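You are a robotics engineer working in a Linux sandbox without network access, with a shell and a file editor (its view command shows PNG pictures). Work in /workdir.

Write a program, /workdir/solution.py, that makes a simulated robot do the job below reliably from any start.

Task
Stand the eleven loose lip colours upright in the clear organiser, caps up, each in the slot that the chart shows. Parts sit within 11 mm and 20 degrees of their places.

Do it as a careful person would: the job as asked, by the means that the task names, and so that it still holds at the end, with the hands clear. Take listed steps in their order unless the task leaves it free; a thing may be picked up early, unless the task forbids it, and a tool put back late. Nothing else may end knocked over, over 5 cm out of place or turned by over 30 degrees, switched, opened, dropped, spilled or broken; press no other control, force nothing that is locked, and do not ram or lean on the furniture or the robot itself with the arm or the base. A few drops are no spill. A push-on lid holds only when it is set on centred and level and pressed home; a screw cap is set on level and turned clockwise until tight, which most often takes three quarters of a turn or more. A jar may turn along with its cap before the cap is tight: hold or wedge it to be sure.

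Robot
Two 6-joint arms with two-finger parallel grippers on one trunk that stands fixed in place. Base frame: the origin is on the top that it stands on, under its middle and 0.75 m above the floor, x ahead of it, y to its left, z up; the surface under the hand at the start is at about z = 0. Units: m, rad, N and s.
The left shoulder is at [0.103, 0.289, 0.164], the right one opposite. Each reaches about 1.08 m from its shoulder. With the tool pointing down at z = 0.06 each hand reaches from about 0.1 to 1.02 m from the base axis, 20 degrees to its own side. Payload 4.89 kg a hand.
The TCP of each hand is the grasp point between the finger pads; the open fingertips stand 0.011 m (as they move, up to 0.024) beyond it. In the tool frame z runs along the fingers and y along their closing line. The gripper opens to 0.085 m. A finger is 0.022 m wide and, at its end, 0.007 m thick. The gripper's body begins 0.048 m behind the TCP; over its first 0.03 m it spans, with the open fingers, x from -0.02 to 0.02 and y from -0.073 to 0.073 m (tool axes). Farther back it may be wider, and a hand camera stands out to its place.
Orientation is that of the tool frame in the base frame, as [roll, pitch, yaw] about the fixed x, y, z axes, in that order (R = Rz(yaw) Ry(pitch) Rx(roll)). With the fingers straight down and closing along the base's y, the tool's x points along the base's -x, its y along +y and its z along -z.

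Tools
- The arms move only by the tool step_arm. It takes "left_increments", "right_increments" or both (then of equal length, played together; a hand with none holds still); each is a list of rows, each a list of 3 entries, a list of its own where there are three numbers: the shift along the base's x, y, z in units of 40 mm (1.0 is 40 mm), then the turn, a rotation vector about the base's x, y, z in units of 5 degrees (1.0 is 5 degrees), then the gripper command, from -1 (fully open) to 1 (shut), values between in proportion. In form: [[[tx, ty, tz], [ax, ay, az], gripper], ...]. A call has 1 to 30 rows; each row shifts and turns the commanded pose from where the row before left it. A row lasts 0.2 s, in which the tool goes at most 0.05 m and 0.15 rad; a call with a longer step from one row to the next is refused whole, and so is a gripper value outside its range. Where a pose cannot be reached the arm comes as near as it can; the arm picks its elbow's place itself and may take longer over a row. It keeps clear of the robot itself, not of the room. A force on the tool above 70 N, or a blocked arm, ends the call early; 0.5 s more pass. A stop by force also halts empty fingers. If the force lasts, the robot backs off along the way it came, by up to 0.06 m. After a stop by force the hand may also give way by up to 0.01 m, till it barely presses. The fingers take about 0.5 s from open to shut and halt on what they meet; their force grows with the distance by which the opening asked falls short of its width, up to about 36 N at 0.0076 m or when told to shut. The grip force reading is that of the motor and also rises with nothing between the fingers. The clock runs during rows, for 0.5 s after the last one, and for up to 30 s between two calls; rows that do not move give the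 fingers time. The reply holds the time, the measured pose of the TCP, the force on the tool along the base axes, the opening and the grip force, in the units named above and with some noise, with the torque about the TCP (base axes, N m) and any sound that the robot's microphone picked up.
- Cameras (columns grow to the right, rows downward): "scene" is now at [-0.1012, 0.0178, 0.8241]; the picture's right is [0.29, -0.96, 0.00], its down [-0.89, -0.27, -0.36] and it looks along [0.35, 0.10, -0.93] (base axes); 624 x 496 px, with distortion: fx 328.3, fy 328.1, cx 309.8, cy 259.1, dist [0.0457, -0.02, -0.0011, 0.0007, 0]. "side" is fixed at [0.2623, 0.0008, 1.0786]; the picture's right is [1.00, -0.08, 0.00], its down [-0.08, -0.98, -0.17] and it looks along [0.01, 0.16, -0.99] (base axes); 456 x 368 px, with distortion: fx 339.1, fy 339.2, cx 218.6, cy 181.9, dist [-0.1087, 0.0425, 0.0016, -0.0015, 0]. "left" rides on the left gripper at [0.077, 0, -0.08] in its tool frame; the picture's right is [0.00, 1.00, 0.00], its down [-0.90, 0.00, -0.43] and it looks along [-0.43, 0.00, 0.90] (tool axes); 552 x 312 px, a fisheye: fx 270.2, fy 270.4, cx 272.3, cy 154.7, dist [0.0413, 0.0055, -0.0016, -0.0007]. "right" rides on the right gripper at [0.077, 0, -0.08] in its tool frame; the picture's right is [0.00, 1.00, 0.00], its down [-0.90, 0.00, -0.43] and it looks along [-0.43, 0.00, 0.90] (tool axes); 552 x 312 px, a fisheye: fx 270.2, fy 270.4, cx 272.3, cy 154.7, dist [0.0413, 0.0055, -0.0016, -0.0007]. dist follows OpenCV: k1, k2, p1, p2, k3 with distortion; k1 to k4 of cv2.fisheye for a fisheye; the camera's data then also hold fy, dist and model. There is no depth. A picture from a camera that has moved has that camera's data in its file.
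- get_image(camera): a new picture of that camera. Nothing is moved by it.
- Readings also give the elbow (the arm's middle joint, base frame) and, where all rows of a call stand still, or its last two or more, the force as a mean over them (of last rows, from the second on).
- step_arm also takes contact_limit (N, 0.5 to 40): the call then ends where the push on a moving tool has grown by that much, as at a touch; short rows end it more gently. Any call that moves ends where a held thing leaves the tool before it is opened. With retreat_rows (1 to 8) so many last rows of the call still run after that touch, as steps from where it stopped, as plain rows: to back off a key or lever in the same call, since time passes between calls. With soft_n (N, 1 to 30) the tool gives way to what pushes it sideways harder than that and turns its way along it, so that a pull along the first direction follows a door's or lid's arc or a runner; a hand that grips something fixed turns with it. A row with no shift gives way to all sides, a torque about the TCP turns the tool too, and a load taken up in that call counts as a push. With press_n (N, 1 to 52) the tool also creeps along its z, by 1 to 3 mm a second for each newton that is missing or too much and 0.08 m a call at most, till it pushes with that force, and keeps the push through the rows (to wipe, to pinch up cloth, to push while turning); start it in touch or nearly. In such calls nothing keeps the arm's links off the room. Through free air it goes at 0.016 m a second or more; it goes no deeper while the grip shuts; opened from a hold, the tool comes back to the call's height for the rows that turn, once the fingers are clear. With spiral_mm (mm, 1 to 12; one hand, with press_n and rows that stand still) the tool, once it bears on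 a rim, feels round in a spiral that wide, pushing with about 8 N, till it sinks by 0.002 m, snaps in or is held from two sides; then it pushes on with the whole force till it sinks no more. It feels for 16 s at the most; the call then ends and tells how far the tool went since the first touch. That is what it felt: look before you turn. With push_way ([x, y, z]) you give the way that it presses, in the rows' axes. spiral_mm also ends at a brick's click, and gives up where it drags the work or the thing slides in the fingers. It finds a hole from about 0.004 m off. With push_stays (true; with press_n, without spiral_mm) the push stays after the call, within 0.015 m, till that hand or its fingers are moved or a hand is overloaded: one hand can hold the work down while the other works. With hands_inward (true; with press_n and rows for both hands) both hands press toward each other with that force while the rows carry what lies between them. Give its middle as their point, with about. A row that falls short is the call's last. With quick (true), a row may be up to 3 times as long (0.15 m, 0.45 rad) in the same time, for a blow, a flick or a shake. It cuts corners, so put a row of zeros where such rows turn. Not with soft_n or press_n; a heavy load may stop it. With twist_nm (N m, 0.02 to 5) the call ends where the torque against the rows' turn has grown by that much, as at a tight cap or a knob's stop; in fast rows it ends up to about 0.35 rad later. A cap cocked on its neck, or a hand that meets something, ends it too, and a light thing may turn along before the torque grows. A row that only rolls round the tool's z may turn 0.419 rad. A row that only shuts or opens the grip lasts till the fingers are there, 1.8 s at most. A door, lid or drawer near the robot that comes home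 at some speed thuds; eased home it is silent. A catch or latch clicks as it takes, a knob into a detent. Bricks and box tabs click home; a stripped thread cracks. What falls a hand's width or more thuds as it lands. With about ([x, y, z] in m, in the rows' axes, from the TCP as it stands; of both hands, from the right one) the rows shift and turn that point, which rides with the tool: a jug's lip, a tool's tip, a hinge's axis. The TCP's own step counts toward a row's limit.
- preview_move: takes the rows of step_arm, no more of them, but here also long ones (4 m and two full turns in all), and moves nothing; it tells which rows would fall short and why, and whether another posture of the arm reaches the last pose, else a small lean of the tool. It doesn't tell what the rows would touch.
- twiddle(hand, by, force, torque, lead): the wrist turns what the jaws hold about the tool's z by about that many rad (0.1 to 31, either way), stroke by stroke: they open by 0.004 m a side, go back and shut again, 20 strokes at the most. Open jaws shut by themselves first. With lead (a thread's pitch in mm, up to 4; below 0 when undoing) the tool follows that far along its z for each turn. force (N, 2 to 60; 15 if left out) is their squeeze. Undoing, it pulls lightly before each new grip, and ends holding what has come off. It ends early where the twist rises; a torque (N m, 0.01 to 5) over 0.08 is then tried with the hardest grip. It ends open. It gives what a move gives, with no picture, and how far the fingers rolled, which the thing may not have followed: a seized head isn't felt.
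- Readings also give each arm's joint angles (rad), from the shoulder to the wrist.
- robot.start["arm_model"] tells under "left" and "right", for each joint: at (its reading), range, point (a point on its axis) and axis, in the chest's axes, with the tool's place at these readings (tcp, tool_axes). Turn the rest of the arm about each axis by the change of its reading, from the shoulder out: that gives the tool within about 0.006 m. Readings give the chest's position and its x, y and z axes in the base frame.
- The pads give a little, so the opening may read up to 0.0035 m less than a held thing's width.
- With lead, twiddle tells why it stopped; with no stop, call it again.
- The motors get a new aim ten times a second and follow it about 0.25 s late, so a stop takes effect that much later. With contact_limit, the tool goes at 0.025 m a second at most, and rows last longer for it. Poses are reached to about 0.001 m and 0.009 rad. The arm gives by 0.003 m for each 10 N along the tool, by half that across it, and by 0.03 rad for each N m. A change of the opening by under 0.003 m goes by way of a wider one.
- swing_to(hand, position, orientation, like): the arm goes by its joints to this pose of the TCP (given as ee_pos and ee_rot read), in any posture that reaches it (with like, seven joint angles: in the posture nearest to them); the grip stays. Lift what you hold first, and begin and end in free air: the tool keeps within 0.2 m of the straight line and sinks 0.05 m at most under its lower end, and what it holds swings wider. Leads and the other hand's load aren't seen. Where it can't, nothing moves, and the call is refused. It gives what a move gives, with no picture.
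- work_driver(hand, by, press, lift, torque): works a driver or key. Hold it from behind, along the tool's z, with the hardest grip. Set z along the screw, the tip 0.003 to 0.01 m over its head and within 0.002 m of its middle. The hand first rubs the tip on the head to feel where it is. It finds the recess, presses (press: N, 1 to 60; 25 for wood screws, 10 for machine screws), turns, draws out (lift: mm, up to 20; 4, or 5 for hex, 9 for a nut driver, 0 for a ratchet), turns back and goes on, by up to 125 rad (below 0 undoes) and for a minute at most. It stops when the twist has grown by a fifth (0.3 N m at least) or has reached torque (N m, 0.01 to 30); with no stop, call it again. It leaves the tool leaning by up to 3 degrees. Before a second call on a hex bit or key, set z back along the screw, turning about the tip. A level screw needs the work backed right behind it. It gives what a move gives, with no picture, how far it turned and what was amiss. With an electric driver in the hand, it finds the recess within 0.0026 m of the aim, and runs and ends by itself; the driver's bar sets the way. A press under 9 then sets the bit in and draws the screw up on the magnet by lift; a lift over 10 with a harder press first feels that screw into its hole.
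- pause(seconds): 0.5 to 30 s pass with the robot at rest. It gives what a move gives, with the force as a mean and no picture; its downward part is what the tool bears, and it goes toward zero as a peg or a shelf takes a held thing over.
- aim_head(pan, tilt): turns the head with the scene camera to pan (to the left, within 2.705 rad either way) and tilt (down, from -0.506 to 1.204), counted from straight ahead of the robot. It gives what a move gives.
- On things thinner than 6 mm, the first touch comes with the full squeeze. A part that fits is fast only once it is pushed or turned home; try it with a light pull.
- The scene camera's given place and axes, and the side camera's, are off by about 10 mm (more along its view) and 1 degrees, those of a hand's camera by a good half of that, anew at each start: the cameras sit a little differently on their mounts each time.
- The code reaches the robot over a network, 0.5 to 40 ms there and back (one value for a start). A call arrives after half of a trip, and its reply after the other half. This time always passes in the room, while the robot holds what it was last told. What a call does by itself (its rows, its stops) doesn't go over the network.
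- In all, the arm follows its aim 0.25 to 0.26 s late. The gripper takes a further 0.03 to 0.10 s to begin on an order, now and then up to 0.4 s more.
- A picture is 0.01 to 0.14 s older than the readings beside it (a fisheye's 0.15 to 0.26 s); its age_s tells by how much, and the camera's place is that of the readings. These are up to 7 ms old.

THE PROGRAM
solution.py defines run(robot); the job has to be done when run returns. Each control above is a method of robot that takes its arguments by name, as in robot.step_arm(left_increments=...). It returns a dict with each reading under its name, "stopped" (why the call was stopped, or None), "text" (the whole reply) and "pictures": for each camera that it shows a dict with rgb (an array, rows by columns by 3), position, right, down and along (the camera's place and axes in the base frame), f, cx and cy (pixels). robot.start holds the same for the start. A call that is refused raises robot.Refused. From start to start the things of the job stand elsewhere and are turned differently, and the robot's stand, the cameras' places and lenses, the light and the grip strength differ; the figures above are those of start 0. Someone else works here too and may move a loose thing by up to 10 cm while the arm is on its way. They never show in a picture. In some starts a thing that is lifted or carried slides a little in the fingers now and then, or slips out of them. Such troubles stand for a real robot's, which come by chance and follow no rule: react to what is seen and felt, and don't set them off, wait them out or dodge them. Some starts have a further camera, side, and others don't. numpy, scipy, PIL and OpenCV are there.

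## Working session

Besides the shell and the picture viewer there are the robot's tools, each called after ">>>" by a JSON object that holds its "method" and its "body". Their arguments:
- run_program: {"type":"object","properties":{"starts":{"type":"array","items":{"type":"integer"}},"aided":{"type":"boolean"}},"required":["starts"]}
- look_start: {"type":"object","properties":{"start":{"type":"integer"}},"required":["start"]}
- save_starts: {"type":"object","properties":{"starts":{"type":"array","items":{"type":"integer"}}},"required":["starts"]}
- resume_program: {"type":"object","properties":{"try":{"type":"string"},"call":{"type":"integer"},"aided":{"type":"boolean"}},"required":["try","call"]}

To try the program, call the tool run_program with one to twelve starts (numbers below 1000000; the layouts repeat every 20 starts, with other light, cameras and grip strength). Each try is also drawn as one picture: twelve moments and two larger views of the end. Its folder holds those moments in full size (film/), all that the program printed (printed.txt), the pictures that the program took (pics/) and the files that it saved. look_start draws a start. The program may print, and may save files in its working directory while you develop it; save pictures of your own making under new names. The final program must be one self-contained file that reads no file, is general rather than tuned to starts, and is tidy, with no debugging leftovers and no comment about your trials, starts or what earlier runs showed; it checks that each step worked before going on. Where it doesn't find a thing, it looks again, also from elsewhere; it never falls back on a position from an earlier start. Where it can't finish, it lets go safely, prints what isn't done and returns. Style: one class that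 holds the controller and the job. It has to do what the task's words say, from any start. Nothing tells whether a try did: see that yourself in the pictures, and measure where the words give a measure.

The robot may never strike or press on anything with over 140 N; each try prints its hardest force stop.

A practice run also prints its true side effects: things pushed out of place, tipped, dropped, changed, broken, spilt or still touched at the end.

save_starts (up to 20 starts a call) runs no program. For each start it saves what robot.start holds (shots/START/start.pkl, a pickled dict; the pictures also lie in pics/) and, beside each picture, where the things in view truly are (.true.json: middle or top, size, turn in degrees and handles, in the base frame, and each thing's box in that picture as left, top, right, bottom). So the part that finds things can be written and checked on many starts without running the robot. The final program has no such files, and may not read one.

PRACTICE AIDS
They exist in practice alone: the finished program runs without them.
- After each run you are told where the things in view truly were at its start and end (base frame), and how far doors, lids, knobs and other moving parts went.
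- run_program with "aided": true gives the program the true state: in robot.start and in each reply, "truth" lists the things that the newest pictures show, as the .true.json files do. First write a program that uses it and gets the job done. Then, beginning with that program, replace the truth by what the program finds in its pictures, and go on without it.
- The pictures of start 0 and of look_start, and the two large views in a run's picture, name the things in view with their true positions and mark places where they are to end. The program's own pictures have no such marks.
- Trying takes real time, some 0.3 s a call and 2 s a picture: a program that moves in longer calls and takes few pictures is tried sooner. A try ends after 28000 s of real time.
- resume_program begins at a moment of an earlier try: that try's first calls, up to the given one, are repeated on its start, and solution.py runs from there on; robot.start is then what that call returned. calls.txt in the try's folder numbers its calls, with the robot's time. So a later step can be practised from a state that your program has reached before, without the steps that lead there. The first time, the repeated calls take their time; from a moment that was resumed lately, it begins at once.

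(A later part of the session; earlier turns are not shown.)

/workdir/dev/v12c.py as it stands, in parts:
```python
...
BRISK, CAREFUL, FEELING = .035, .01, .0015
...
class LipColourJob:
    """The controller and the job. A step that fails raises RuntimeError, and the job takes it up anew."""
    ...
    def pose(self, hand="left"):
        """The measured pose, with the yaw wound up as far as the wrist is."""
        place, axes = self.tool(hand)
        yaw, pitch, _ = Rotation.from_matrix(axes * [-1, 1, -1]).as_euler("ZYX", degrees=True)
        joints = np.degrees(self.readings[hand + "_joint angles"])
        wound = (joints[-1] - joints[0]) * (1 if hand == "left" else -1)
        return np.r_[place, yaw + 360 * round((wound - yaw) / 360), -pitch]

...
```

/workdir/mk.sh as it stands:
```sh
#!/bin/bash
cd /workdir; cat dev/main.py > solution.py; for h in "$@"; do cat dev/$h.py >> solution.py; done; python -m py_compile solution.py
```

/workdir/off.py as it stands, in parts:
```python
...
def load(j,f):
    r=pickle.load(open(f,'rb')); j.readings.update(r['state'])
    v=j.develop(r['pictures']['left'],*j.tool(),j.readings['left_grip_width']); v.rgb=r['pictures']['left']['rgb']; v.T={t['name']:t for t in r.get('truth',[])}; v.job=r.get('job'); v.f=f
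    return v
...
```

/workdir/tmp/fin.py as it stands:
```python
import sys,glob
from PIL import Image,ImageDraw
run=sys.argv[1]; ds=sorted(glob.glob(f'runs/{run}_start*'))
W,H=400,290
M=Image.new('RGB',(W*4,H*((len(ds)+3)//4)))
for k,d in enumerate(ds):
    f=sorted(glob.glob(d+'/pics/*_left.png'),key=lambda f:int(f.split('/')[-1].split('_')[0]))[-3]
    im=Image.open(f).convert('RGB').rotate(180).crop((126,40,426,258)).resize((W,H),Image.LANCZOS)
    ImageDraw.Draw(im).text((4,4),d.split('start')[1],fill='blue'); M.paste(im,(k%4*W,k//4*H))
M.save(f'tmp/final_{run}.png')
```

```bash
cd /workdir && python tmp/fin.py 042; sed -n 1250,1610p solution.py
```

```text
        self.slide((grip.retreat, CAREFUL))
        raise RuntimeError(f"the fingers did not get hold of the {tube.name}")

    def held_place(self):
        """The foot and the axis of the held tube in the base frame."""
        place, axes = self.tool()
        return place + axes @ self.held.foot, axes @ self.held.axis

    def let_go(self, play, retreat):
        tube, self.held = self.held.tube, None
        self.set_opening(2 * tube.radius + play)
        self.slide((.5 * retreat, .005), (.5 * retreat, CAREFUL))

    def lay_down(self):
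        """Lay the held tube on a free part of the desk other than where it lay; if possible so that its cap
        can be taken, even if it comes to rest a little askew."""
        tube, balls = self.held.tube, self.obstacles()
        middles, turns = zip(*[(np.r_[self.organiser[:2] + spot, tube.radius], turn)
                               for spot, turn in product(STAGES, STAGE_TURNS)])
        axes, opening = heading(turns), 2 * tube.radius + GRIP_PLAY

        def poses(hold, askew=0):
            return [self.lying_pose(hold, middle - tube.length / 2 * axis, axis)
                    for middle, axis in zip(middles, heading(np.add(turns, askew)))]

        lying = poses(self.held)
        here = self.room(lying, opening, balls, self.held)
        then = np.min([self.room(poses(self.cap_hold(tube), askew), opening, balls) for askew in (-7, 0, 7)], 0)
        then = np.where([self.points_left(axis) for axis in axes], then, -2)
        again = np.linalg.norm(middles - tube.foot - tube.length / 2 * tube.axis, axis=1) < .012
        order = np.argsort(.02 * again - np.minimum(here, .02) - np.minimum(then, .01), kind="stable")
        for k in [k for k in order if here[k] > .004][:8]:
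            if self.travel(shifted(lying[k], .03 * UP), then=[lying[k]]):
                break
        else:
            raise RuntimeError(f"there is no place to lay the {tube.name} down")
        if not self.feel(lying[k][:3] + .004 * UP, .004):
            self.slide((-.007 * UP, FEELING), contact_limit=TOUCH_FORCE)
        tube.foot, tube.axis = middles[k] - tube.length / 2 * axes[k], axes[k]
        self.let_go(GRIP_PLAY, .03 * UP)

    def gap(self, tube, balls, shift=0):
        """How far a tube, shifted, is from the nearest of some balls."""
        own = self.balls_of(tube)
        return (cdist(own[:, :3] + shift, balls[:, :3]) - own[:, 3:] - balls[:, 3]).min()

    def roll_clear(self, tube):
        """Roll a lying tube by its body under the shut fingertips, away from what is next to it and the chart."""
        balls, side = self.obstacles(but=tube), np.cross(UP, tube.axis)
        from_chart = self.chart[0] - (tube.foot + tube.length / 2 * tube.axis)[0]
        way = max((side, -side), key=lambda way: min(self.gap(tube, balls, .016 * way), .03)
                  + min(from_chart - .016 * way[0], .075))
        self.set_opening(0)
        for stroke, tilt, share in product((.016, .011, .007, .004), (0, 12, 22), (.55, .75, .35, .15)):
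            for yaw, lean in ((bearing(-way), tilt), (bearing(way), -tilt)):
                yaw = (yaw + 220) % 360 - 220
                down = tool_axes(yaw, lean)[:, 2]
                along = unit(way - down * (way @ down))
                touch = tube.foot + share * (tube.seam - .007) * tube.axis - tube.radius * down
                start = np.r_[touch + (PAD_HALF - .002 - stroke) * along - PAD_TIP * down, yaw, lean]
                path = [shifted(start, shift) for shift in (-.02 * down, 0, stroke * (way + along))]
                if self.room(path, 0, balls).min() > .0015 and self.travel(path[0], then=path[1:]):
                    if self.feel(start[:3] + .006 * down, FEELING):
                        self.slide((stroke * (way + along), .002), press_n=TOUCH_FORCE + 1)
                        tube.foot = tube.foot + stroke * way
                    self.slide((-.025 * down, .005))
                    return
        raise RuntimeError(f"the fingers have no room at the {tube.name}")

    def grips_without(self, tube, others):
        """How many grips a tube would have with some others out of the way."""
        tubes, self.tubes = self.tubes, [kept for kept in self.tubes if not any(kept is other for other in others)]
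        grips, self.tubes = self.any_grips(tube), tubes
        return len(grips)

    def make_room(self, tube):
        """Lay aside the neighbour that is most in the way, or else roll the tube away from its neighbours.
        Neighbours are taken out of their slots only where that frees a stranded tube."""
        stranded = not self.is_on_desk(tube)
        near = [other for other in self.tubes if other is not tube and other.foot is not None
                and self.gap(tube, self.balls_of(other)) < (.02 if stranded else .012) and self.any_grips(other)]
        if not (stranded and tube.failures < 3 and self.grips_without(tube, near)):
            near = [other for other in near if not other.placed]
        if near:
            other = max(near, key=lambda other: (min(self.grips_without(tube, [other]), 4), not other.placed,
                                                 -self.gap(tube, self.balls_of(other))))
            if not other.placed:
                self.inspect(other)
            if self.take(other, self.any_grips(other)):
                return self.lay_down()
        if abs(tube.axis[2]) > 1e-6:
            raise RuntimeError(f"the fingers have no room at the {tube.name}")
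        self.roll_clear(tube)

    # ------------------------------------------------------------------ filling the slots

    def seats(self, hold):
        return np.array([self.pose_for(hold, self.slot_floor(hold.tube.slot), UP, yaw) for yaw in SEAT_YAWS])

    def seat_room(self, seats, tube, balls):
        """The room that the hand has at each seat, on its way down to it and as it lets go and backs off."""
        back = -tool_axes(seats[:, 3], seats[:, 4])[:, :, 2]
        shifts = [0 * back] + [way * length for way in (back, 0 * back + UP) for length in (.012, .03)]
        poses = np.vstack([seats + np.pad(shift, ((0, 0), (0, 2))) for shift in shifts])
        return self.room(poses, 2 * tube.radius + RELEASE_PLAY, balls).reshape(len(shifts), -1).min(0)

    def measure_seats(self):
        """For each tube and each yaw of the hand: the room at its seat beside each other tube, and with none."""
        filled = [self.seated_balls(tube) for tube in self.tubes]
        for tube in self.tubes:
            seats = self.seats(self.cap_hold(tube))
            tube.seat_rooms = np.array([self.seat_room(seats, tube, balls) for balls in filled + [self.fixed_balls()]])
            tube.seat_rooms[-1, self.reach(seats) < .025] = -.01

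    @staticmethod
    def room_among(tube, others):
        """The most room that the hand can have at a tube's seat while the tubes with these numbers are placed."""
        return tube.seat_rooms[[*others, -1]].min(0).max()

    @staticmethod
    def seat_risks(tube):
        """What a lack of room at a tube's seat costs. A tight fit needs more, as it may nudge the organiser."""
        rooms = tube.seat_rooms - 2 * max(tube.radius - .009, 0)
        return 8 * expit(2 - rooms / .001) + 3 * (rooms <= 0)

    def open_seat(self, tube):
        """Where its neighbours leave the hand no room at a tube's seat, lay one aside; tells whether it did."""
        placed = {k for k, other in enumerate(self.tubes) if other.placed}
        if self.room_among(tube, placed) > 0:
            return False
        for k in sorted(placed, key=lambda k: -self.room_among(tube, placed - {k}))[:3]:
            other = self.tubes[k]
            if other.failures < 3 and self.take(other, self.any_grips(other)):
                other.failures += 1
                self.lay_down()
                return True
        raise RuntimeError(f"the slot of the {tube.name} is closed in")

    def next_tube(self):
        """The first in the order that leaves the fingers most room between the slots, and in which few tubes
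        have to be carried past or over others. One that keeps giving trouble waits, unless its slot would get
        closed in."""
        placed = frozenset(k for k, tube in enumerate(self.tubes) if tube.placed)
        waiting = {k for k, tube in enumerate(self.tubes) if not tube.placed and tube.failures < MOST_FAILURES}
        risks, in_the_way = [self.seat_risks(tube) for tube in self.tubes], np.zeros((len(self.tubes),) * 2)
        for (k, tube), (i, other) in product(enumerate(self.tubes), repeat=2):
            if tube.foot is not None and other.foot is not None and i != k:
                standing = other.axis[2] > .5
                in_the_way[k, i] = (.1 + .2 * standing) * (other.foot[1] > tube.foot[1] - .15 * standing)

        def cost(k, done):
            row, column = self.tubes[k].slot
            behind = any(self.tubes[i].slot == (row - 1, column) for i in done)
            passed = in_the_way[k, list(waiting - done)].sum()
            return risks[k][[*done, -1]].sum(0).min() + .3 * behind + passed + least(done | {k})

        @lru_cache(maxsize=None)
        def least(done):
            return min((cost(k, done) for k in waiting - done), default=0)

        def rank(k):
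            tube = self.tubes[k]
            urgent = tube.foot is None or not self.is_on_desk(tube)
            return cost(k, placed) + tube.stuck * (tube.failures - 1) - urgent * (tube.failures < 3) * 25

        first = min(waiting, key=rank, default=None)
        return None if first is None else self.tubes[first]

    def entries(self):
        """Ways into the held tube's slot, best first: a pose in the open, one over the slot, and the seat."""
        tube, balls = self.held.tube, self.obstacles()
        seats = self.seats(self.held)
        room = self.seat_room(seats, tube, balls)
        rise = self.on_rim(tube.slot[0] + 1, 0)[2] + .005 - SLOT_FLOORS[tube.slot[0]]
        cost = np.exp(-room.clip(-.01) / .003) + .3 * np.exp(-self.reach(seats).clip(0) / .02)
        shifts = np.vstack([.04 * heading([180, 135, -135, 90, -90]), np.arange(1, 8)[:, None] * .015 * UP])
        for k in [k for k in np.argsort(cost + np.abs(SEAT_YAWS + 20) / 2000) if room[k] > -.001][:8]:
            over = shifted(seats[k], rise * UP)
            for shift in shifts:
                way = self.subdivide([shifted(over, shift), over], .004, 4)
                gaps = self.room(way, 2 * tube.radius, balls, self.held)
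                if gaps[0] > .008 and gaps.min() > min(gaps[-1], .004) - .001:
                    yield way[0], over, seats[k], room[k]
                    break

    def tcp_for(self, foot):
        """Where the TCP has to go for the held tube's foot to be at a point."""
        return self.tool()[0] + foot - self.held_place()[0]

    def lower_into_slot(self):
        """Feel the held tube down to its slot's floor, and tell whether it went in at once. Where it meets a wall,
        try a little to the side; but not far before it has been taken anew, as it may be askew in the fingers."""
        slot = self.held.tube.slot
        floor, front, back = self.slot_floor(slot), self.on_rim(slot[0], 0)[2], self.on_rim(slot[0] + 1, 0)[2]
        aim, sideways = floor * [1, 1, 0], iter((1, -2, 3, -4, 2, 0, 0))
        allowed = max(.0004, (SLOT_WIDTH / 2 - self.held.tube.radius) / 5)
        for misses in range(3 if self.held.tube.failures < 3 else 7):
            for _ in range(4):
                if np.linalg.norm((self.held_place()[0] - aim)[:2]) < allowed:
                    break
                self.slide((aim + (back + .004) * UP - self.held_place()[0], CAREFUL))
            for height, step in ((back - .003, .002), (front - .003, .002), (floor[2] + .003, .003), (-.006, FEELING)):
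                if self.feel(self.tcp_for(aim + height * UP), step):
                    break
            height = self.held_place()[0][2]
            if height < front - .006:
                return not misses
            self.slide(((back + .004 - height) * UP, .005))
            if front + .002 < height < back - .002:
                aim = aim + .0012 * next(sideways) * heading(self.organiser[2] + 90)
            else:
                aim = aim + .0012 * np.sign(front + back - 2 * height) * heading(self.organiser[2])
        raise RuntimeError(f"the {self.held.tube.name} does not go into its slot")

    def go_to_slot(self):
        """Bring the held tube to its slot and look at both; gives the pose over the slot and the room there."""
        for _ in range(3):
            for gate, over, seat, room in self.entries():
                if self.travel(gate, then=[over, seat]):
                    break
            else:
                break
            view = self.look(slack=CLUTTER_SLACK)
            self.check_hold(view)
            if not self.follow_organiser([view]):
                return over, room
        raise RuntimeError(f"there is no way to the slot of the {self.held.tube.name}")

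    def insert(self):
        tube = self.held.tube
        over, room = self.go_to_slot()
        self.move([over], CAREFUL)
        at_once = self.lower_into_slot()
        tube.foot, tube.axis, tube.placed = self.slot_floor(tube.slot), UP, True
        self.let_go(RELEASE_PLAY + np.clip(room - .003, 0, .008), -.05 * self.tool()[1][:, 2])
        if not at_once or self.is_slot_empty([self.look(slack=CLUTTER_SLACK)], tube):
            self.review()

    def check_hold(self, view):
        """A tube that has slid or swung in the fingers has to be taken anew, unless it has given trouble before."""
        tube, (foot, axis) = self.held.tube, self.held_place()
        slides = np.arange(-14, 15)[:, None] * .001
        scores = self.rate([view], tube, foot - slides * axis, 0 * slides + axis)[0]
        slid = scores.max() > 1.12 * scores[np.abs(slides[:, 0]) < .0035].max()
        if slid:
            self.held.foot = self.held.foot - slides[scores.argmax()] * self.held.axis
        if tube.failures < 2 and (slid or self.hangs_askew(view)):
            raise RuntimeError(f"the {tube.name} has {'slid' if slid else 'swung'} in the fingers")

    def hangs_askew(self, view):
        """Whether both its tones and its edges show the held tube's foot swung out to the side of one finger."""
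        tube, (foot, axis) = self.held.tube, self.held_place()
        swings = np.arange(-16, 17) * .0005
        feet = foot + swings[:, None] * self.tool()[1][:, 1]
        axes = unit(foot + tube.hold_height * axis - feet)
        by_tones = swings[self.rate([view], tube, feet, axes)[0].argmax()]
        by_edges = swings[self.slant([view], tube, foot + tube.length / 2 * (axis - axes), axes).argmax()]
        return by_tones * by_edges > 0 and min(abs(by_tones), abs(by_edges)) > .0032

    # ------------------------------------------------------------------ the job

    def clear_the_view(self):
        """Draw both hands back from the desk and swing the right arm round behind the robot."""
        for hand in ("right", "left"):
            path = [np.array([.36, self.pose(hand)[1], .4, 0, 0])]
            if hand == "right":
                path += list(np.array([[.36, -.42, .36, 0, 0], [.27, -.68, .33, -30, 0], [.06, -.75, .3, -60, 0],
                                       [-.15, -.71, .3, -90, 0], [-.38, -.7, .3, -90, 0]]))
            self.move(path, hand=hand)

    def take_stock(self, back):
        """Find the organiser, read the chart and find the loose tubes, from nearer or farther back."""
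        views, self.organiser, self.headroom = [], None, HIGH_HEADROOM
        for y in (.17, -.03, -.23):
            self.move([np.array([.28 + back, y, .23 + 2 * back, 0, -12])])
            views.append(self.look())
        self.spot_organiser(views)
        views.append(self.measure_organiser())
        self.read_chart()
        for spot, tilt, distance in ((SEARCH_SPOTS[3], -5, .3), (SEARCH_SPOTS[1], -15, .27)):
            views += filter(None, [self.look_at(np.r_[self.organiser[:2] + spot, 0], 0, tilt, distance)])
        self.identify(views, .25)
        self.confirm_faint(views)
        self.measure_seats()
        self.search(views)

    def is_slot_blocked(self, tube):
        shaft = self.tube_balls(self.slot_floor(tube.slot), UP, tube.radius - .001, .15)
        return any(self.gap(other, shaft) < 0 for other in self.tubes
                   if other is not tube and other.foot is not None and not other.placed)

    def put_away(self, tube):
        """Take a tube by its cap and stand it in its slot, after whatever it needs to lie ready for that.
        It goes no further where a tube has been taken out of the organiser, as that changes the order."""
        if tube.foot is None:
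            self.search()
        for _ in range(8):
            if tube.foot is None:
                raise RuntimeError(f"the {tube.name} was not found")
            self.opening["left"] = 2 * tube.radius + GRIP_PLAY
            ready = not tube.placed and self.inspect(tube)
            if tube.placed or ready and self.open_seat(tube):
                return
            if ready and self.is_slot_blocked(tube):
                raise RuntimeError(f"the slot of the {tube.name} is blocked")
            if ready and self.take(tube, self.cap_grips(tube)):
                return self.insert()
            if not self.take(tube, self.body_grips(tube) if ready else self.any_grips(tube)):
                self.make_room(tube)
                continue
            self.lay_down()
            if not ready:
                return
        raise RuntimeError(f"the {tube.name} cannot be got ready")

    def attempt(self, step, *arguments):
        """Try a step, and tell whether it worked."""
        try:
            step(*arguments)
        except (RuntimeError, ValueError, self.robot.Refused) as trouble:
            print("Trouble:", trouble)
            return False
        return True

    def set_down_anywhere(self):
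        """Lower the held tube until it meets the desk left of the organiser, and let go."""
        self.slide((max(.2 - self.tool()[0][2], 0) * UP, CAREFUL))
        self.slide((np.r_[self.organiser[:2] + STAGES[-1], self.tool()[0][2]] - self.tool()[0], BRISK))
        self.feel(self.tool()[0] * [1, 1, 0], .005)
        tube = self.held.tube
        tube.foot, tube.last_seen = None, self.held_place()[0]
        self.let_go(GRIP_PLAY, .04 * UP)

    def free_the_hand(self):
        for step in (self.lay_down, self.lay_down, self.set_down_anywhere):
            if self.held:
                self.attempt(step)

    def withdraw(self):
        if self.organiser is None or not self.travel(np.r_[self.organiser[:2] + [-.05, .1], .3, 0, 0]):
            self.slide((max(.25 - self.tool()[0][2], 0) * UP, CAREFUL))

    def run(self):
        self.attempt(self.clear_the_view)
        if any(self.attempt(self.take_stock, back) for back in (0, .03, .06)):
            for _ in range(3):
                while tube := self.next_tube():
                    tube.stuck = not self.attempt(self.put_away, tube)
                    tube.failures += tube.stuck
                    self.free_the_hand()
                if self.attempt(self.review) and not self.next_tube():
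                    break
        self.attempt(self.withdraw)
        left_over = ", ".join(tube.name for tube in self.tubes if not tube.placed)
        print(f"Not standing in their slots: {left_over}." if left_over else "All eleven stand in their slots.")


def run(robot):
    LipColourJob(robot).run()
```

View /workdir/tmp/final_042.png

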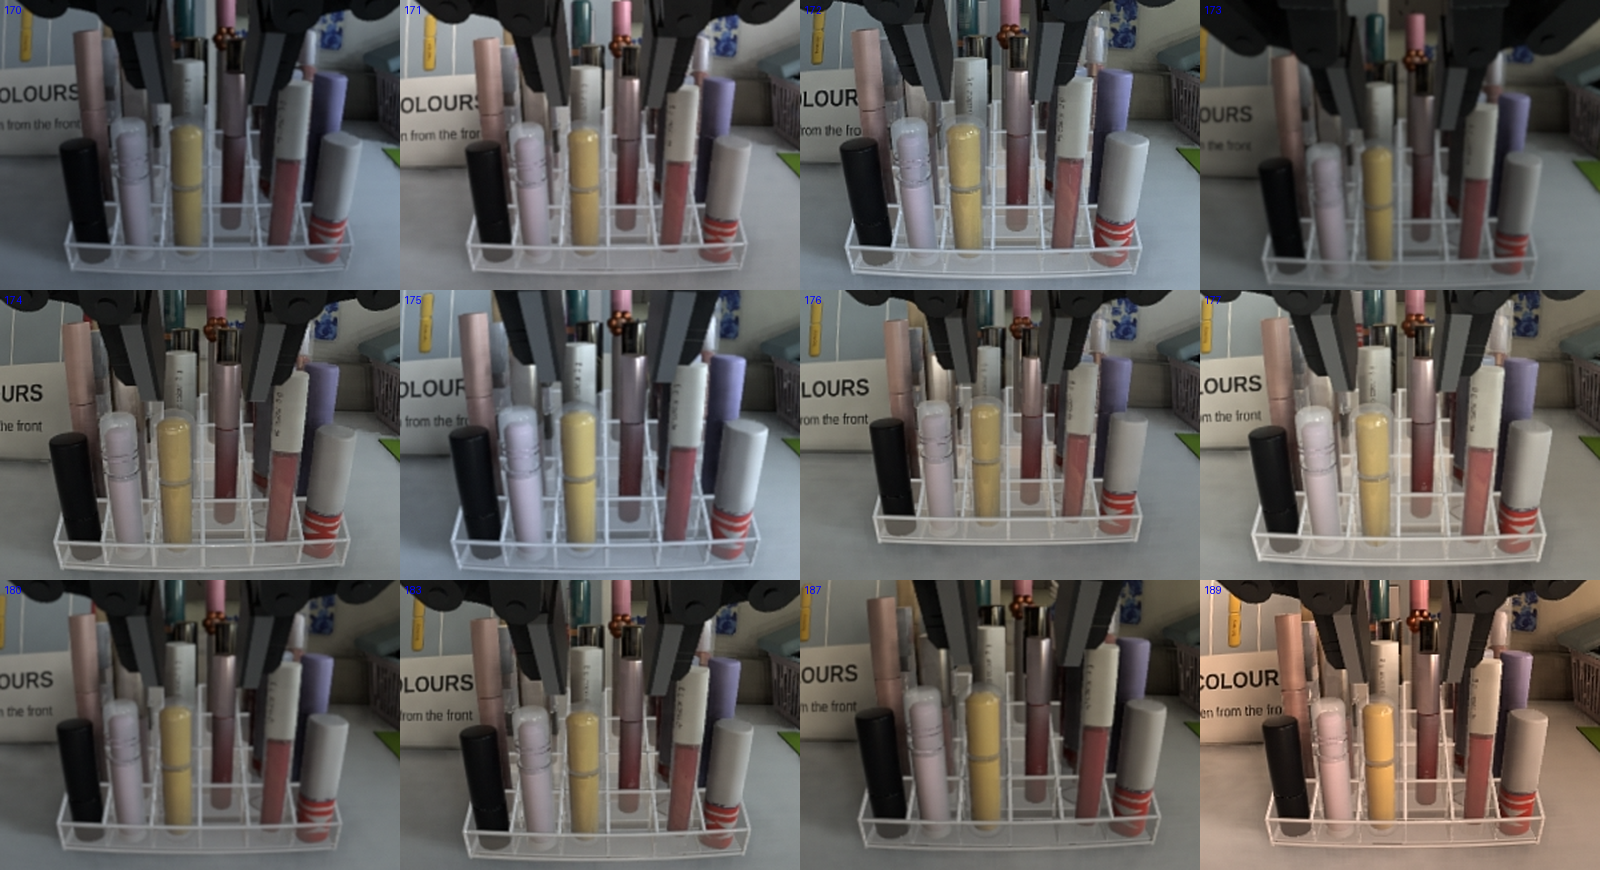

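View /workdir/runs/042_start183/film.png

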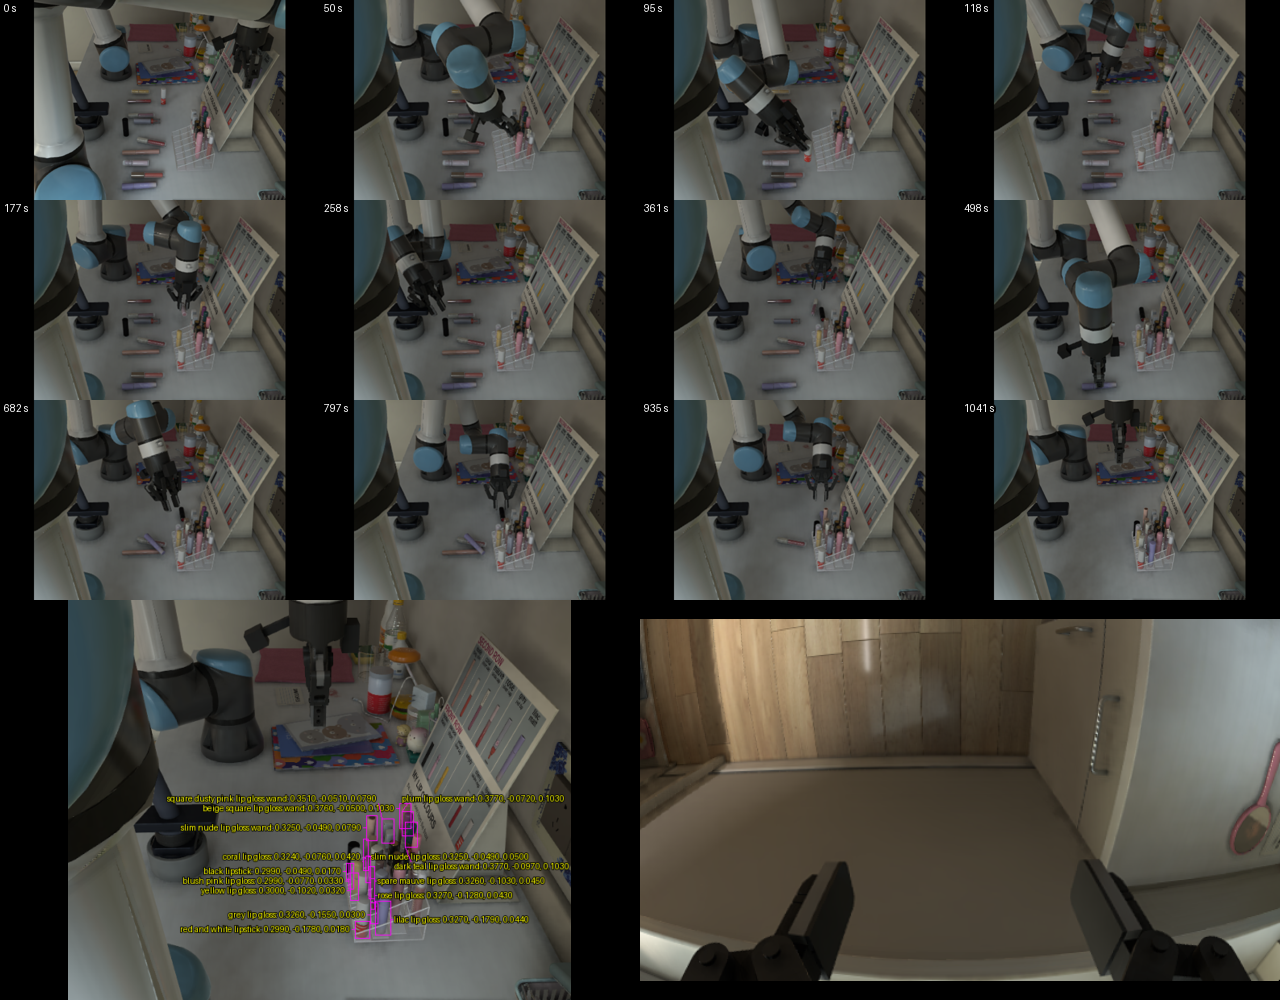

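```bash
cd /workdir && cat > dev/hstop.py <<'EOF'


class _Done(BaseException):
    pass


def run(robot):
    job = LipColourJob(robot)
    move = job.move

    def logged(path, step=BRISK, hand="left"):
        before = job.pose(hand)
        try:
            move(path, step, hand)
        except RuntimeError as e:
            if "did not get" in str(e):
                np.set_printoptions(precision=3, suppress=True, linewidth=150)
                print("FROM", before)
                print("PATH", np.array(path))
                print("AT", job.pose(hand), "held", job.held and job.held.tube.name)
                print("STOPPED", job.readings["stopped"])
                print("TEXT", job.readings["text"][:1500])
                raise _Done
            raise
    job.move = logged
    try:
        job.run()
    except _Done:
        pass
EOF
./mk.sh hstop
```

```text
(no output)
```

>>> {"method": "run_program", "body": {"starts": [163], "aided": true}}

```text
start 163: the program ran to its end; ended at 659 s after 489 calls; force stops 0; side effects: none; picture: runs/043_start163/film.png
truly, at the start (base frame, m): slim nude lip gloss middle [0.195, -0.116, 0.007], turned -90.0 degrees; coral lip gloss middle [0.214, -0.21, 0.007], turned -92.0 degrees; spare mauve lip gloss middle [0.195, 0.076, 0.008], turned -90.0 degrees; rose lip gloss middle [0.185, 0.172, 0.007], turned -91.0 degrees; grey lip gloss middle [0.228, 0.038, 0.008], turned -93.0 degrees; lilac lip gloss middle [0.186, -0.245, 0.008], turned -88.0 degrees; black lipstick middle [0.127, -0.024, 0.014], turned -34.0 degrees; blush pink lip gloss middle [0.173, -0.162, 0.009], turned -94.0 degrees; yellow lip gloss middle [0.188, 0.238, 0.011], turned -94.0 degrees; spare cherry lip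 gloss middle [0.228, -0.076, 0.008], turned -108.0 degrees; red and white lipstick middle [0.27, 0.16, 0.015], turned 95.0 degrees; grey-blue click pen button middle [0.548, 0.327, 0.168], slid to -0.0 (shut 0.0, open 0.005); white and lime pen button middle [0.564, 0.313, 0.166], slid to -0.0 (shut 0.0, open 0.005); gold pen cap middle [0.568, 0.296, 0.148], turned -59.0 degrees; mint pen cap middle [0.516, 0.321, 0.13], turned -59.0 degrees; green-capped pen cap middle [0.502, 0.292, 0.123], turned -59.0 degrees
truly, at the end (base frame, m): slim nude lip gloss middle [0.324, -0.049, 0.05], turned 69.0 degrees; coral lip gloss middle [0.323, -0.077, 0.042], turned 91.0 degrees; spare mauve lip gloss middle [0.324, -0.102, 0.045], turned 130.0 degrees; rose lip gloss middle [0.324, -0.128, 0.043], turned 157.0 degrees; grey lip gloss middle [0.325, -0.154, 0.03], turned 129.0 degrees; lilac lip gloss middle [0.326, -0.179, 0.044], turned 135.0 degrees; black lipstick middle [0.297, -0.05, 0.017], turned -69.0 degrees; blush pink lip gloss middle [0.299, -0.077, 0.033], turned 26.0 degrees; yellow lip gloss middle [0.299, -0.103, 0.032], turned 67.0 degrees; spare cherry lip gloss middle [0.3, -0.155, 0.04], turned 76.0 degrees; red and white lipstick middle [0.299, -0.181, 0.018], turned 60.0 degrees; slim nude lip gloss wand middle [0.324, -0.049, 0.079], turned 69.0 degrees; beige square lip gloss wand middle [0.376, -0.051, 0.103], turned -90.0 degrees; plum lip gloss wand middle [0.377, -0.073, 0.103], turned -90.0 degrees; square dusty pink lip gloss wand middle [0.35, -0.051, 0.079], turned -90.0 degrees; dark teal lip gloss wand middle [0.377, -0.098, 0.103], turned -90.0 degrees
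truly, parts that move: grey-blue click pen button slides from 0 (shut) to 5 (open) mm: -0 at the start, -0 to -0 on the way, -0 at the end; white and lime pen button slides from 0 (shut) to 5 (open) mm: -0 at the start, -0 to -0 on the way, -0 at the end
All eleven stand in their slots.
```

```bash
cd /workdir && ./mk.sh && cmp solution.py dev/final_v12.py; python - <<'EOF'
import difflib,json,glob
def L(p): return [l.split() for l in open(p)]
a=L('runs/041_start163/calls.txt'); b=L('runs/043_start163/calls.txt'); c=L('runs/042_start183/calls.txt')
ab={'step_arm':'s','pause':'p','get_image':'I','preview_move':'v'}
for n,x in (('041',a),('043',b),('183',c)):
    s=''.join(ab.get(l[3],'?') for l in x)
    print(n); 
    for i in range(0,300,100): print(' ',i+1,s[i:i+100])
for d in ('041_start163','043_start163'):
    print(d)
    for f in sorted(glob.glob(f'runs/{d}/pics/*left.json'))[8:34]:
        j=json.load(open(f)); print(' ',f.split('/')[-1],[round(v,3) for v in j['position']],[round(v,2) for v in j['along']])
EOF
```

```text
041
  1 sssspIspIspIvspIvspIvspIvspIvspIvspIvspIvspIvspIvssssvspIsssssssssssspIvspIvssssvsssssvspIvssssvspIs
  101 ssssssssssspIvspIvssssvsssssvsspIvssssvspIssssssssspIvvspIvspIvvvssvvspIvspIvvvvvvvvvvsssssvspIsssss
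  201 ssssspIvspIvsssssvsssssvsspIvssssvspIsssssssspIvspIvssssvsssssvspIvssssvspIsssssssssspIvspIvssssvsss
043
  1 sssspIspIspIvspIvspIvspIvspIvspIvspIvspIvspIvspIvssssvspIsssssssssssspIvspIvssssvsssssvsspIvssssvspI
  101 sssssssssspIvspIvssssvsssssvsspIvssssvspIssssssssssspIvvspIvspIvvvsssssvspIssssssssspIvspIvsssssvsss
  201 ssvspIvssssvspIsssssssspIvspIvsssssvsssssvspIvssssvspIsssssssspIvspIvssssvsssssvsspIvssssvspIsssssss
183
  1 sssspIspIspIvspIvspIvspIvspIvspIvspIvspIvspIvspIvssssvspIssssssssssssspIvspIvssssvsssssvspIvssssvspI
  101 sssssssspIvspIvssssvsssssvsspIvssssvspIsssssssspIvvspIvspIvvvssvvspIvspIvvvsssssvspIvssssssvspIvssss
  201 svsssssvsspIvsssssvspIsssssssspIvspIvssssvsssssvspIvssssvspIsssssssspIvspIvssssvsssssvsspIvssssvspIs
041_start163
  039_left.json [0.176, 0.043, 0.318] [0.98, -0.0, -0.21]
  044_left.json [0.246, 0.104, 0.292] [0.35, -0.0, -0.94]
  048_left.json [0.18, -0.058, 0.272] [0.18, 0.01, -0.98]
  053_left.json [0.139, 0.054, 0.117] [0.72, 0.6, -0.34]
  058_left.json [0.098, 0.163, 0.123] [0.94, 0.0, -0.33]
  069_left.json [0.139, -0.136, 0.109] [0.88, -0.33, -0.34]
  085_left.json [0.145, -0.124, 0.112] [0.89, -0.32, -0.33]
  090_left.json [0.181, 0.235, 0.202] [0.09, -0.01, -1.0]
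  108_left.json [0.335, 0.155, 0.181] [-0.09, -0.32, -0.94]
  118_left.json [0.143, -0.048, 0.112] [0.86, -0.4, -0.33]
  134_left.json [0.15, -0.033, 0.114] [0.85, -0.4, -0.33]
  138_left.json [0.103, -0.162, 0.191] [0.43, -0.02, -0.9]
  156_left.json [0.339, 0.157, 0.179] [-0.0, -0.33, -0.94]
  167_left.json [0.202, 0.043, 0.116] [0.4, -0.86, -0.33]
  179_left.json [0.228, 0.074, 0.116] [0.4, -0.86, -0.33]
  184_left.json [-0.052, -0.174, 0.15] [0.72, 0.6, -0.34]
  189_left.json [0.099, -0.189, 0.12] [0.16, 0.93, -0.33]
  200_left.json [-0.05, -0.176, 0.151] [0.73, 0.6, -0.33]
  204_left.json [0.098, -0.191, 0.12] [0.16, 0.93, -0.34]
  224_left.json [0.235, 0.077, 0.106] [0.17, -0.93, -0.33]
  237_left.json [0.27, 0.111, 0.11] [0.17, -0.93, -0.33]
  241_left.json [0.205, -0.209, 0.197] [0.1, -0.01, -1.0]
  260_left.json [0.335, 0.155, 0.179] [-0.09, -0.32, -0.94]
  270_left.json [0.196, -0.077, 0.165] [0.94, -0.0, -0.34]
  280_left.json [0.159, -0.077, 0.142] [0.94, -0.0, -0.33]
  285_left.json [0.062, 0.071, 0.157] [0.71, 0.01, -0.7]
043_start163
  039_left.json [0.176, 0.043, 0.318] [0.98, 0.0, -0.22]
  044_left.json [0.245, 0.104, 0.292] [0.35, -0.0, -0.93]
  048_left.json [0.18, -0.056, 0.272] [0.18, -0.0, -0.98]
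  053_left.json [0.139, 0.054, 0.118] [0.72, 0.6, -0.33]
  058_left.json [0.099, 0.164, 0.123] [0.94, 0.0, -0.33]
  068_left.json [0.138, -0.136, 0.108] [0.89, -0.32, -0.33]
  085_left.json [0.145, -0.124, 0.112] [0.89, -0.32, -0.33]
  090_left.json [0.18, 0.236, 0.202] [0.1, -0.01, -1.0]
  109_left.json [0.334, 0.156, 0.181] [-0.09, -0.32, -0.94]
  119_left.json [0.143, -0.048, 0.114] [0.85, -0.4, -0.34]
  132_left.json [0.152, -0.035, 0.118] [0.85, -0.4, -0.34]
  137_left.json [0.102, -0.16, 0.189] [0.43, -0.03, -0.9]
  155_left.json [0.336, 0.157, 0.18] [-0.0, -0.33, -0.94]
  165_left.json [0.203, 0.041, 0.114] [0.4, -0.85, -0.33]
  179_left.json [0.23, 0.074, 0.118] [0.4, -0.85, -0.34]
  185_left.json [-0.052, -0.176, 0.149] [0.72, 0.6, -0.34]
  189_left.json [0.096, -0.193, 0.12] [0.16, 0.93, -0.33]
  202_left.json [0.237, 0.076, 0.104] [0.17, -0.93, -0.33]
  214_left.json [0.269, 0.113, 0.109] [0.16, -0.93, -0.33]
  218_left.json [0.205, -0.213, 0.197] [0.1, -0.01, -1.0]
  236_left.json [0.334, 0.156, 0.177] [-0.09, -0.32, -0.94]
  246_left.json [0.194, -0.077, 0.163] [0.94, 0.0, -0.34]
  257_left.json [0.158, -0.077, 0.144] [0.94, 0.0, -0.34]
  261_left.json [0.185, 0.075, 0.197] [0.1, -0.0, -1.0]
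  279_left.json [0.331, 0.156, 0.179] [-0.09, -0.32, -0.94]
  288_left.json [0.224, -0.187, 0.198] [0.72, 0.6, -0.34]
```

```bash
cd /workdir && sed -n 186,198p runs/041_start163/calls.txt; sed -n 156,166p runs/042_start183/calls.txt; cat > solution.py <<'EOF'
def run(robot):
    print(robot.start["stopped"])
    print(robot.start["text"][:1800])
EOF
```

```text
186 248.2 s preview_move
187 254.7 s step_arm
188 255.8 s step_arm
189 257.6 s step_arm
190 258.7 s step_arm
191 259.6 s step_arm
192 259.7 s preview_move
193 261.6 s step_arm
194 262.6 s pause
195 262.6 s get_image
196 264.3 s step_arm
197 265.0 s step_arm
198 265.7 s step_arm
156 226.3 s step_arm
157 227.3 s pause
158 227.3 s get_image
159 228.2 s preview_move
160 228.2 s preview_move
161 228.2 s preview_move
162 234.8 s step_arm
163 237.3 s step_arm
164 237.3 s preview_move
165 237.3 s preview_move
166 243.6 s step_arm
```

>>> {"method": "resume_program", "body": {"try": "041_start163", "call": 194, "aided": true}}

```text
start 163: the program ran to its end; ended at 263 s after 0 calls; force stops 0; side effects: lipstick black/cap is still touched; picture: runs/044_start163/film.png
truly, at the start (base frame, m): slim nude lip gloss middle [0.195, -0.116, 0.007], turned -90.0 degrees; coral lip gloss middle [0.214, -0.21, 0.007], turned -92.0 degrees; spare mauve lip gloss middle [0.195, 0.076, 0.008], turned -90.0 degrees; rose lip gloss middle [0.185, 0.172, 0.007], turned -91.0 degrees; grey lip gloss middle [0.228, 0.038, 0.008], turned -93.0 degrees; lilac lip gloss middle [0.186, -0.245, 0.008], turned -88.0 degrees; black lipstick middle [0.127, -0.024, 0.014], turned -34.0 degrees; blush pink lip gloss middle [0.173, -0.162, 0.009], turned -94.0 degrees; yellow lip gloss middle [0.188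, 0.238, 0.011], turned -94.0 degrees; spare cherry lip gloss middle [0.228, -0.076, 0.008], turned -108.0 degrees; red and white lipstick middle [0.27, 0.16, 0.015], turned 95.0 degrees; grey-blue click pen button middle [0.548, 0.327, 0.168], slid to -0.0 (shut 0.0, open 0.005); white and lime pen button middle [0.564, 0.313, 0.166], slid to -0.0 (shut 0.0, open 0.005); gold pen cap middle [0.568, 0.296, 0.148], turned -59.0 degrees; mint pen cap middle [0.516, 0.321, 0.13], turned -59.0 degrees; green-capped pen cap middle [0.502, 0.292, 0.123], turned -59.0 degrees
truly, at the end (base frame, m): slim nude lip gloss middle [0.195, -0.116, 0.007], turned -90.0 degrees; coral lip gloss middle [0.214, -0.21, 0.007], turned -92.0 degrees; spare mauve lip gloss middle [0.195, 0.076, 0.008], turned -90.0 degrees; rose lip gloss middle [0.185, 0.172, 0.007], turned -91.0 degrees; grey lip gloss middle [0.228, 0.038, 0.008], turned -93.0 degrees; lilac lip gloss middle [0.186, -0.245, 0.008], turned -88.0 degrees; black lipstick middle [0.258, -0.051, 0.048], turned -54.0 degrees; blush pink lip gloss middle [0.299, -0.076, 0.033], turned 25.0 degrees; yellow lip gloss middle [0.299, -0.103, 0.032], turned 64.0 degrees; spare cherry lip gloss middle [0.228, -0.076, 0.008], turned -108.0 degrees; red and white lipstick middle [0.3, -0.181, 0.018], turned 59.0 degrees; black lipstick cap middle [0.258, -0.051, 0.083], turned -54.0 degrees; blush pink lip gloss wand middle [0.299, -0.076, 0.052], turned 25.0 degrees; yellow lip gloss wand middle [0.299, -0.103, 0.053], turned 64.0 degrees; square dusty pink lip gloss wand middle [0.351, -0.051, 0.079], turned -90.0 degrees; square mauve-pink lip gloss wand middle [0.351, -0.076, 0.078], turned -90.0 degrees
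truly, parts that move: grey-blue click pen button slides from 0 (shut) to 5 (open) mm: -0 at the start, -0 to -0 on the way, -0 at the end; white and lime pen button slides from 0 (shut) to 5 (open) mm: -0 at the start, -0 to -0 on the way, -0 at the end
None
clock: 262.6
left_ee_pos: [0.2544, -0.0316, 0.1034]
left_ee_rot: [3.14, 0.785, 1.746]
left_contact_force: [-0.1, 0.4, 1.0]
left_mean force: [-0.1, 0.34, -0.1]
left_moment: [0.01, -0.03, 0.0]
left_grip_width: 0.0196
left_finger_force: 19.9
left_joint angles: [0.625, 0.182, 0.0, 2.594, 3.398, 1.056, -0.602]
left_elbow: [0.1179, 0.3686, 0.5839]
right_ee_pos: [-0.3797, -0.7001, 0.3005]
right_ee_rot: [3.14, 0.0, 1.572]
right_contact_force: [0.3, -0.2, 0.0]
right_mean force: [-0.28, 0.04, -0.04]
right_moment: [0.0, 0.02, 0.03]
right_grip_width: 0.0851
right_finger_force: 0.0
right_joint angles: [-2.834, 0.035, 0.0, 1.655, 1.688, 1.571, -1.265]
right_elbow: [0.0478, -0.4337, 0.5903]
chest position: [-0.0001, 0.0, 0.1641]
chest axes: [[1.0, 0.0, 0.0], [0.0, 1.0, 0.0], [0.0, 0.0, 1.0]]
```

```bash
cd /workdir && ./mk.sh && cmp solution.py dev/final_v12.py
```

```text
(no output)
```

```bash
cd /workdir && sed -n 160,172p runs/041_start163/calls.txt
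```

```text
160 224.6 s step_arm
161 225.6 s pause
162 225.6 s get_image
163 226.9 s preview_move
164 226.9 s preview_move
165 227.0 s preview_move
166 233.5 s step_arm
167 236.0 s step_arm
168 236.1 s preview_move
169 236.1 s preview_move
170 242.4 s step_arm
171 243.4 s pause
172 243.4 s get_image
```

```bash
cd /workdir && cat > solution.py <<'EOF'
def run(robot):
    print(robot.start["stopped"])
    print(robot.start["text"][:1800])
EOF
```

```text
(no output)
```

>>> {"method": "resume_program", "body": {"try": "041_start163", "call": 167, "aided": true}}

```text
start 163: the program ran to its end; ended at 236 s after 0 calls; force stops 0; side effects: none; picture: runs/045_start163/film.png
truly, at the start (base frame, m): slim nude lip gloss middle [0.195, -0.116, 0.007], turned -90.0 degrees; coral lip gloss middle [0.214, -0.21, 0.007], turned -92.0 degrees; spare mauve lip gloss middle [0.195, 0.076, 0.008], turned -90.0 degrees; rose lip gloss middle [0.185, 0.172, 0.007], turned -91.0 degrees; grey lip gloss middle [0.228, 0.038, 0.008], turned -93.0 degrees; lilac lip gloss middle [0.186, -0.245, 0.008], turned -88.0 degrees; black lipstick middle [0.127, -0.024, 0.014], turned -34.0 degrees; blush pink lip gloss middle [0.173, -0.162, 0.009], turned -94.0 degrees; yellow lip gloss middle [0.188, 0.238, 0.011], turned -94.0 degrees; spare cherry lip gloss middle [0.228, -0.076, 0.008], turned -108.0 degrees; red and white lipstick middle [0.27, 0.16, 0.015], turned 95.0 degrees; grey-blue click pen button middle [0.548, 0.327, 0.168], slid to -0.0 (shut 0.0, open 0.005); white and lime pen button middle [0.564, 0.313, 0.166], slid to -0.0 (shut 0.0, open 0.005); gold pen cap middle [0.568, 0.296, 0.148], turned -59.0 degrees; mint pen cap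 middle [0.516, 0.321, 0.13], turned -59.0 degrees; green-capped pen cap middle [0.502, 0.292, 0.123], turned -59.0 degrees
truly, at the end (base frame, m): slim nude lip gloss middle [0.195, -0.116, 0.007], turned -90.0 degrees; coral lip gloss middle [0.214, -0.21, 0.007], turned -92.0 degrees; spare mauve lip gloss middle [0.195, 0.076, 0.008], turned -90.0 degrees; rose lip gloss middle [0.185, 0.172, 0.007], turned -91.0 degrees; grey lip gloss middle [0.228, 0.038, 0.008], turned -93.0 degrees; lilac lip gloss middle [0.186, -0.245, 0.008], turned -88.0 degrees; black lipstick middle [0.127, -0.024, 0.014], turned -34.0 degrees; blush pink lip gloss middle [0.299, -0.076, 0.033], turned 25.0 degrees; yellow lip gloss middle [0.299, -0.103, 0.032], turned 64.0 degrees; spare cherry lip gloss middle [0.228, -0.076, 0.008], turned -108.0 degrees; red and white lipstick middle [0.3, -0.181, 0.018], turned 59.0 degrees; black lipstick cap middle [0.127, -0.024, 0.049], turned -34.0 degrees; spare mauve lip gloss wand middle [0.17, 0.076, 0.008], turned -90.0 degrees; grey lip gloss wand middle [0.194, 0.04, 0.008], turned -93.0 degrees; spare cherry lip gloss wand middle [0.204, -0.068, 0.008], turned -108.0 degrees; slim nude lip gloss wand middle [0.166, -0.116, 0.007], turned -90.0 degrees
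truly, parts that move: grey-blue click pen button slides from 0 (shut) to 5 (open) mm: -0 at the start, -0 to -0 on the way, -0 at the end; white and lime pen button slides from 0 (shut) to 5 (open) mm: -0 at the start, -0 to -0 on the way, -0 at the end
None
clock: 236.0
left_ee_pos: [0.0965, 0.007, 0.1064]
left_ee_rot: [-3.14, 0.789, 2.36]
left_contact_force: [-0.1, 0.4, 1.3]
left_moment: [-0.01, 0.04, 0.03]
left_grip_width: 0.0316
left_finger_force: 0.1
left_joint angles: [1.398, 0.159, 0.0, 2.649, 3.496, 1.991, 0.463]
left_elbow: [0.0652, 0.3534, 0.5844]
left hand out of reach, approached as far as the arm can: row 10 (row 10: the arm would meet the robot's body; short by 0.013 m and 0.0 rad)
right_ee_pos: [-0.3796, -0.7, 0.3005]
right_ee_rot: [3.14, 0.0, 1.573]
right_contact_force: [0.5, -0.5, -0.5]
right_moment: [0.01, -0.01, 0.0]
right_grip_width: 0.0851
right_finger_force: 0.1
right_joint angles: [-2.834, 0.035, 0.0, 1.655, 1.688, 1.571, -1.265]
right_elbow: [0.0484, -0.4314, 0.5889]
left joints allow a turn about the tool's z of: [0.0, -0.873]
chest position: [-0.0001, 0.0, 0.1641]
chest axes: [[1.0, 0.0, 0.0], [0.0, 1.0, 0.0], [0.0, 0.0, 1.0]]
```

```bash
cd /workdir && ./mk.sh && cmp solution.py dev/final_v12.py
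```

```text
(no output)
```

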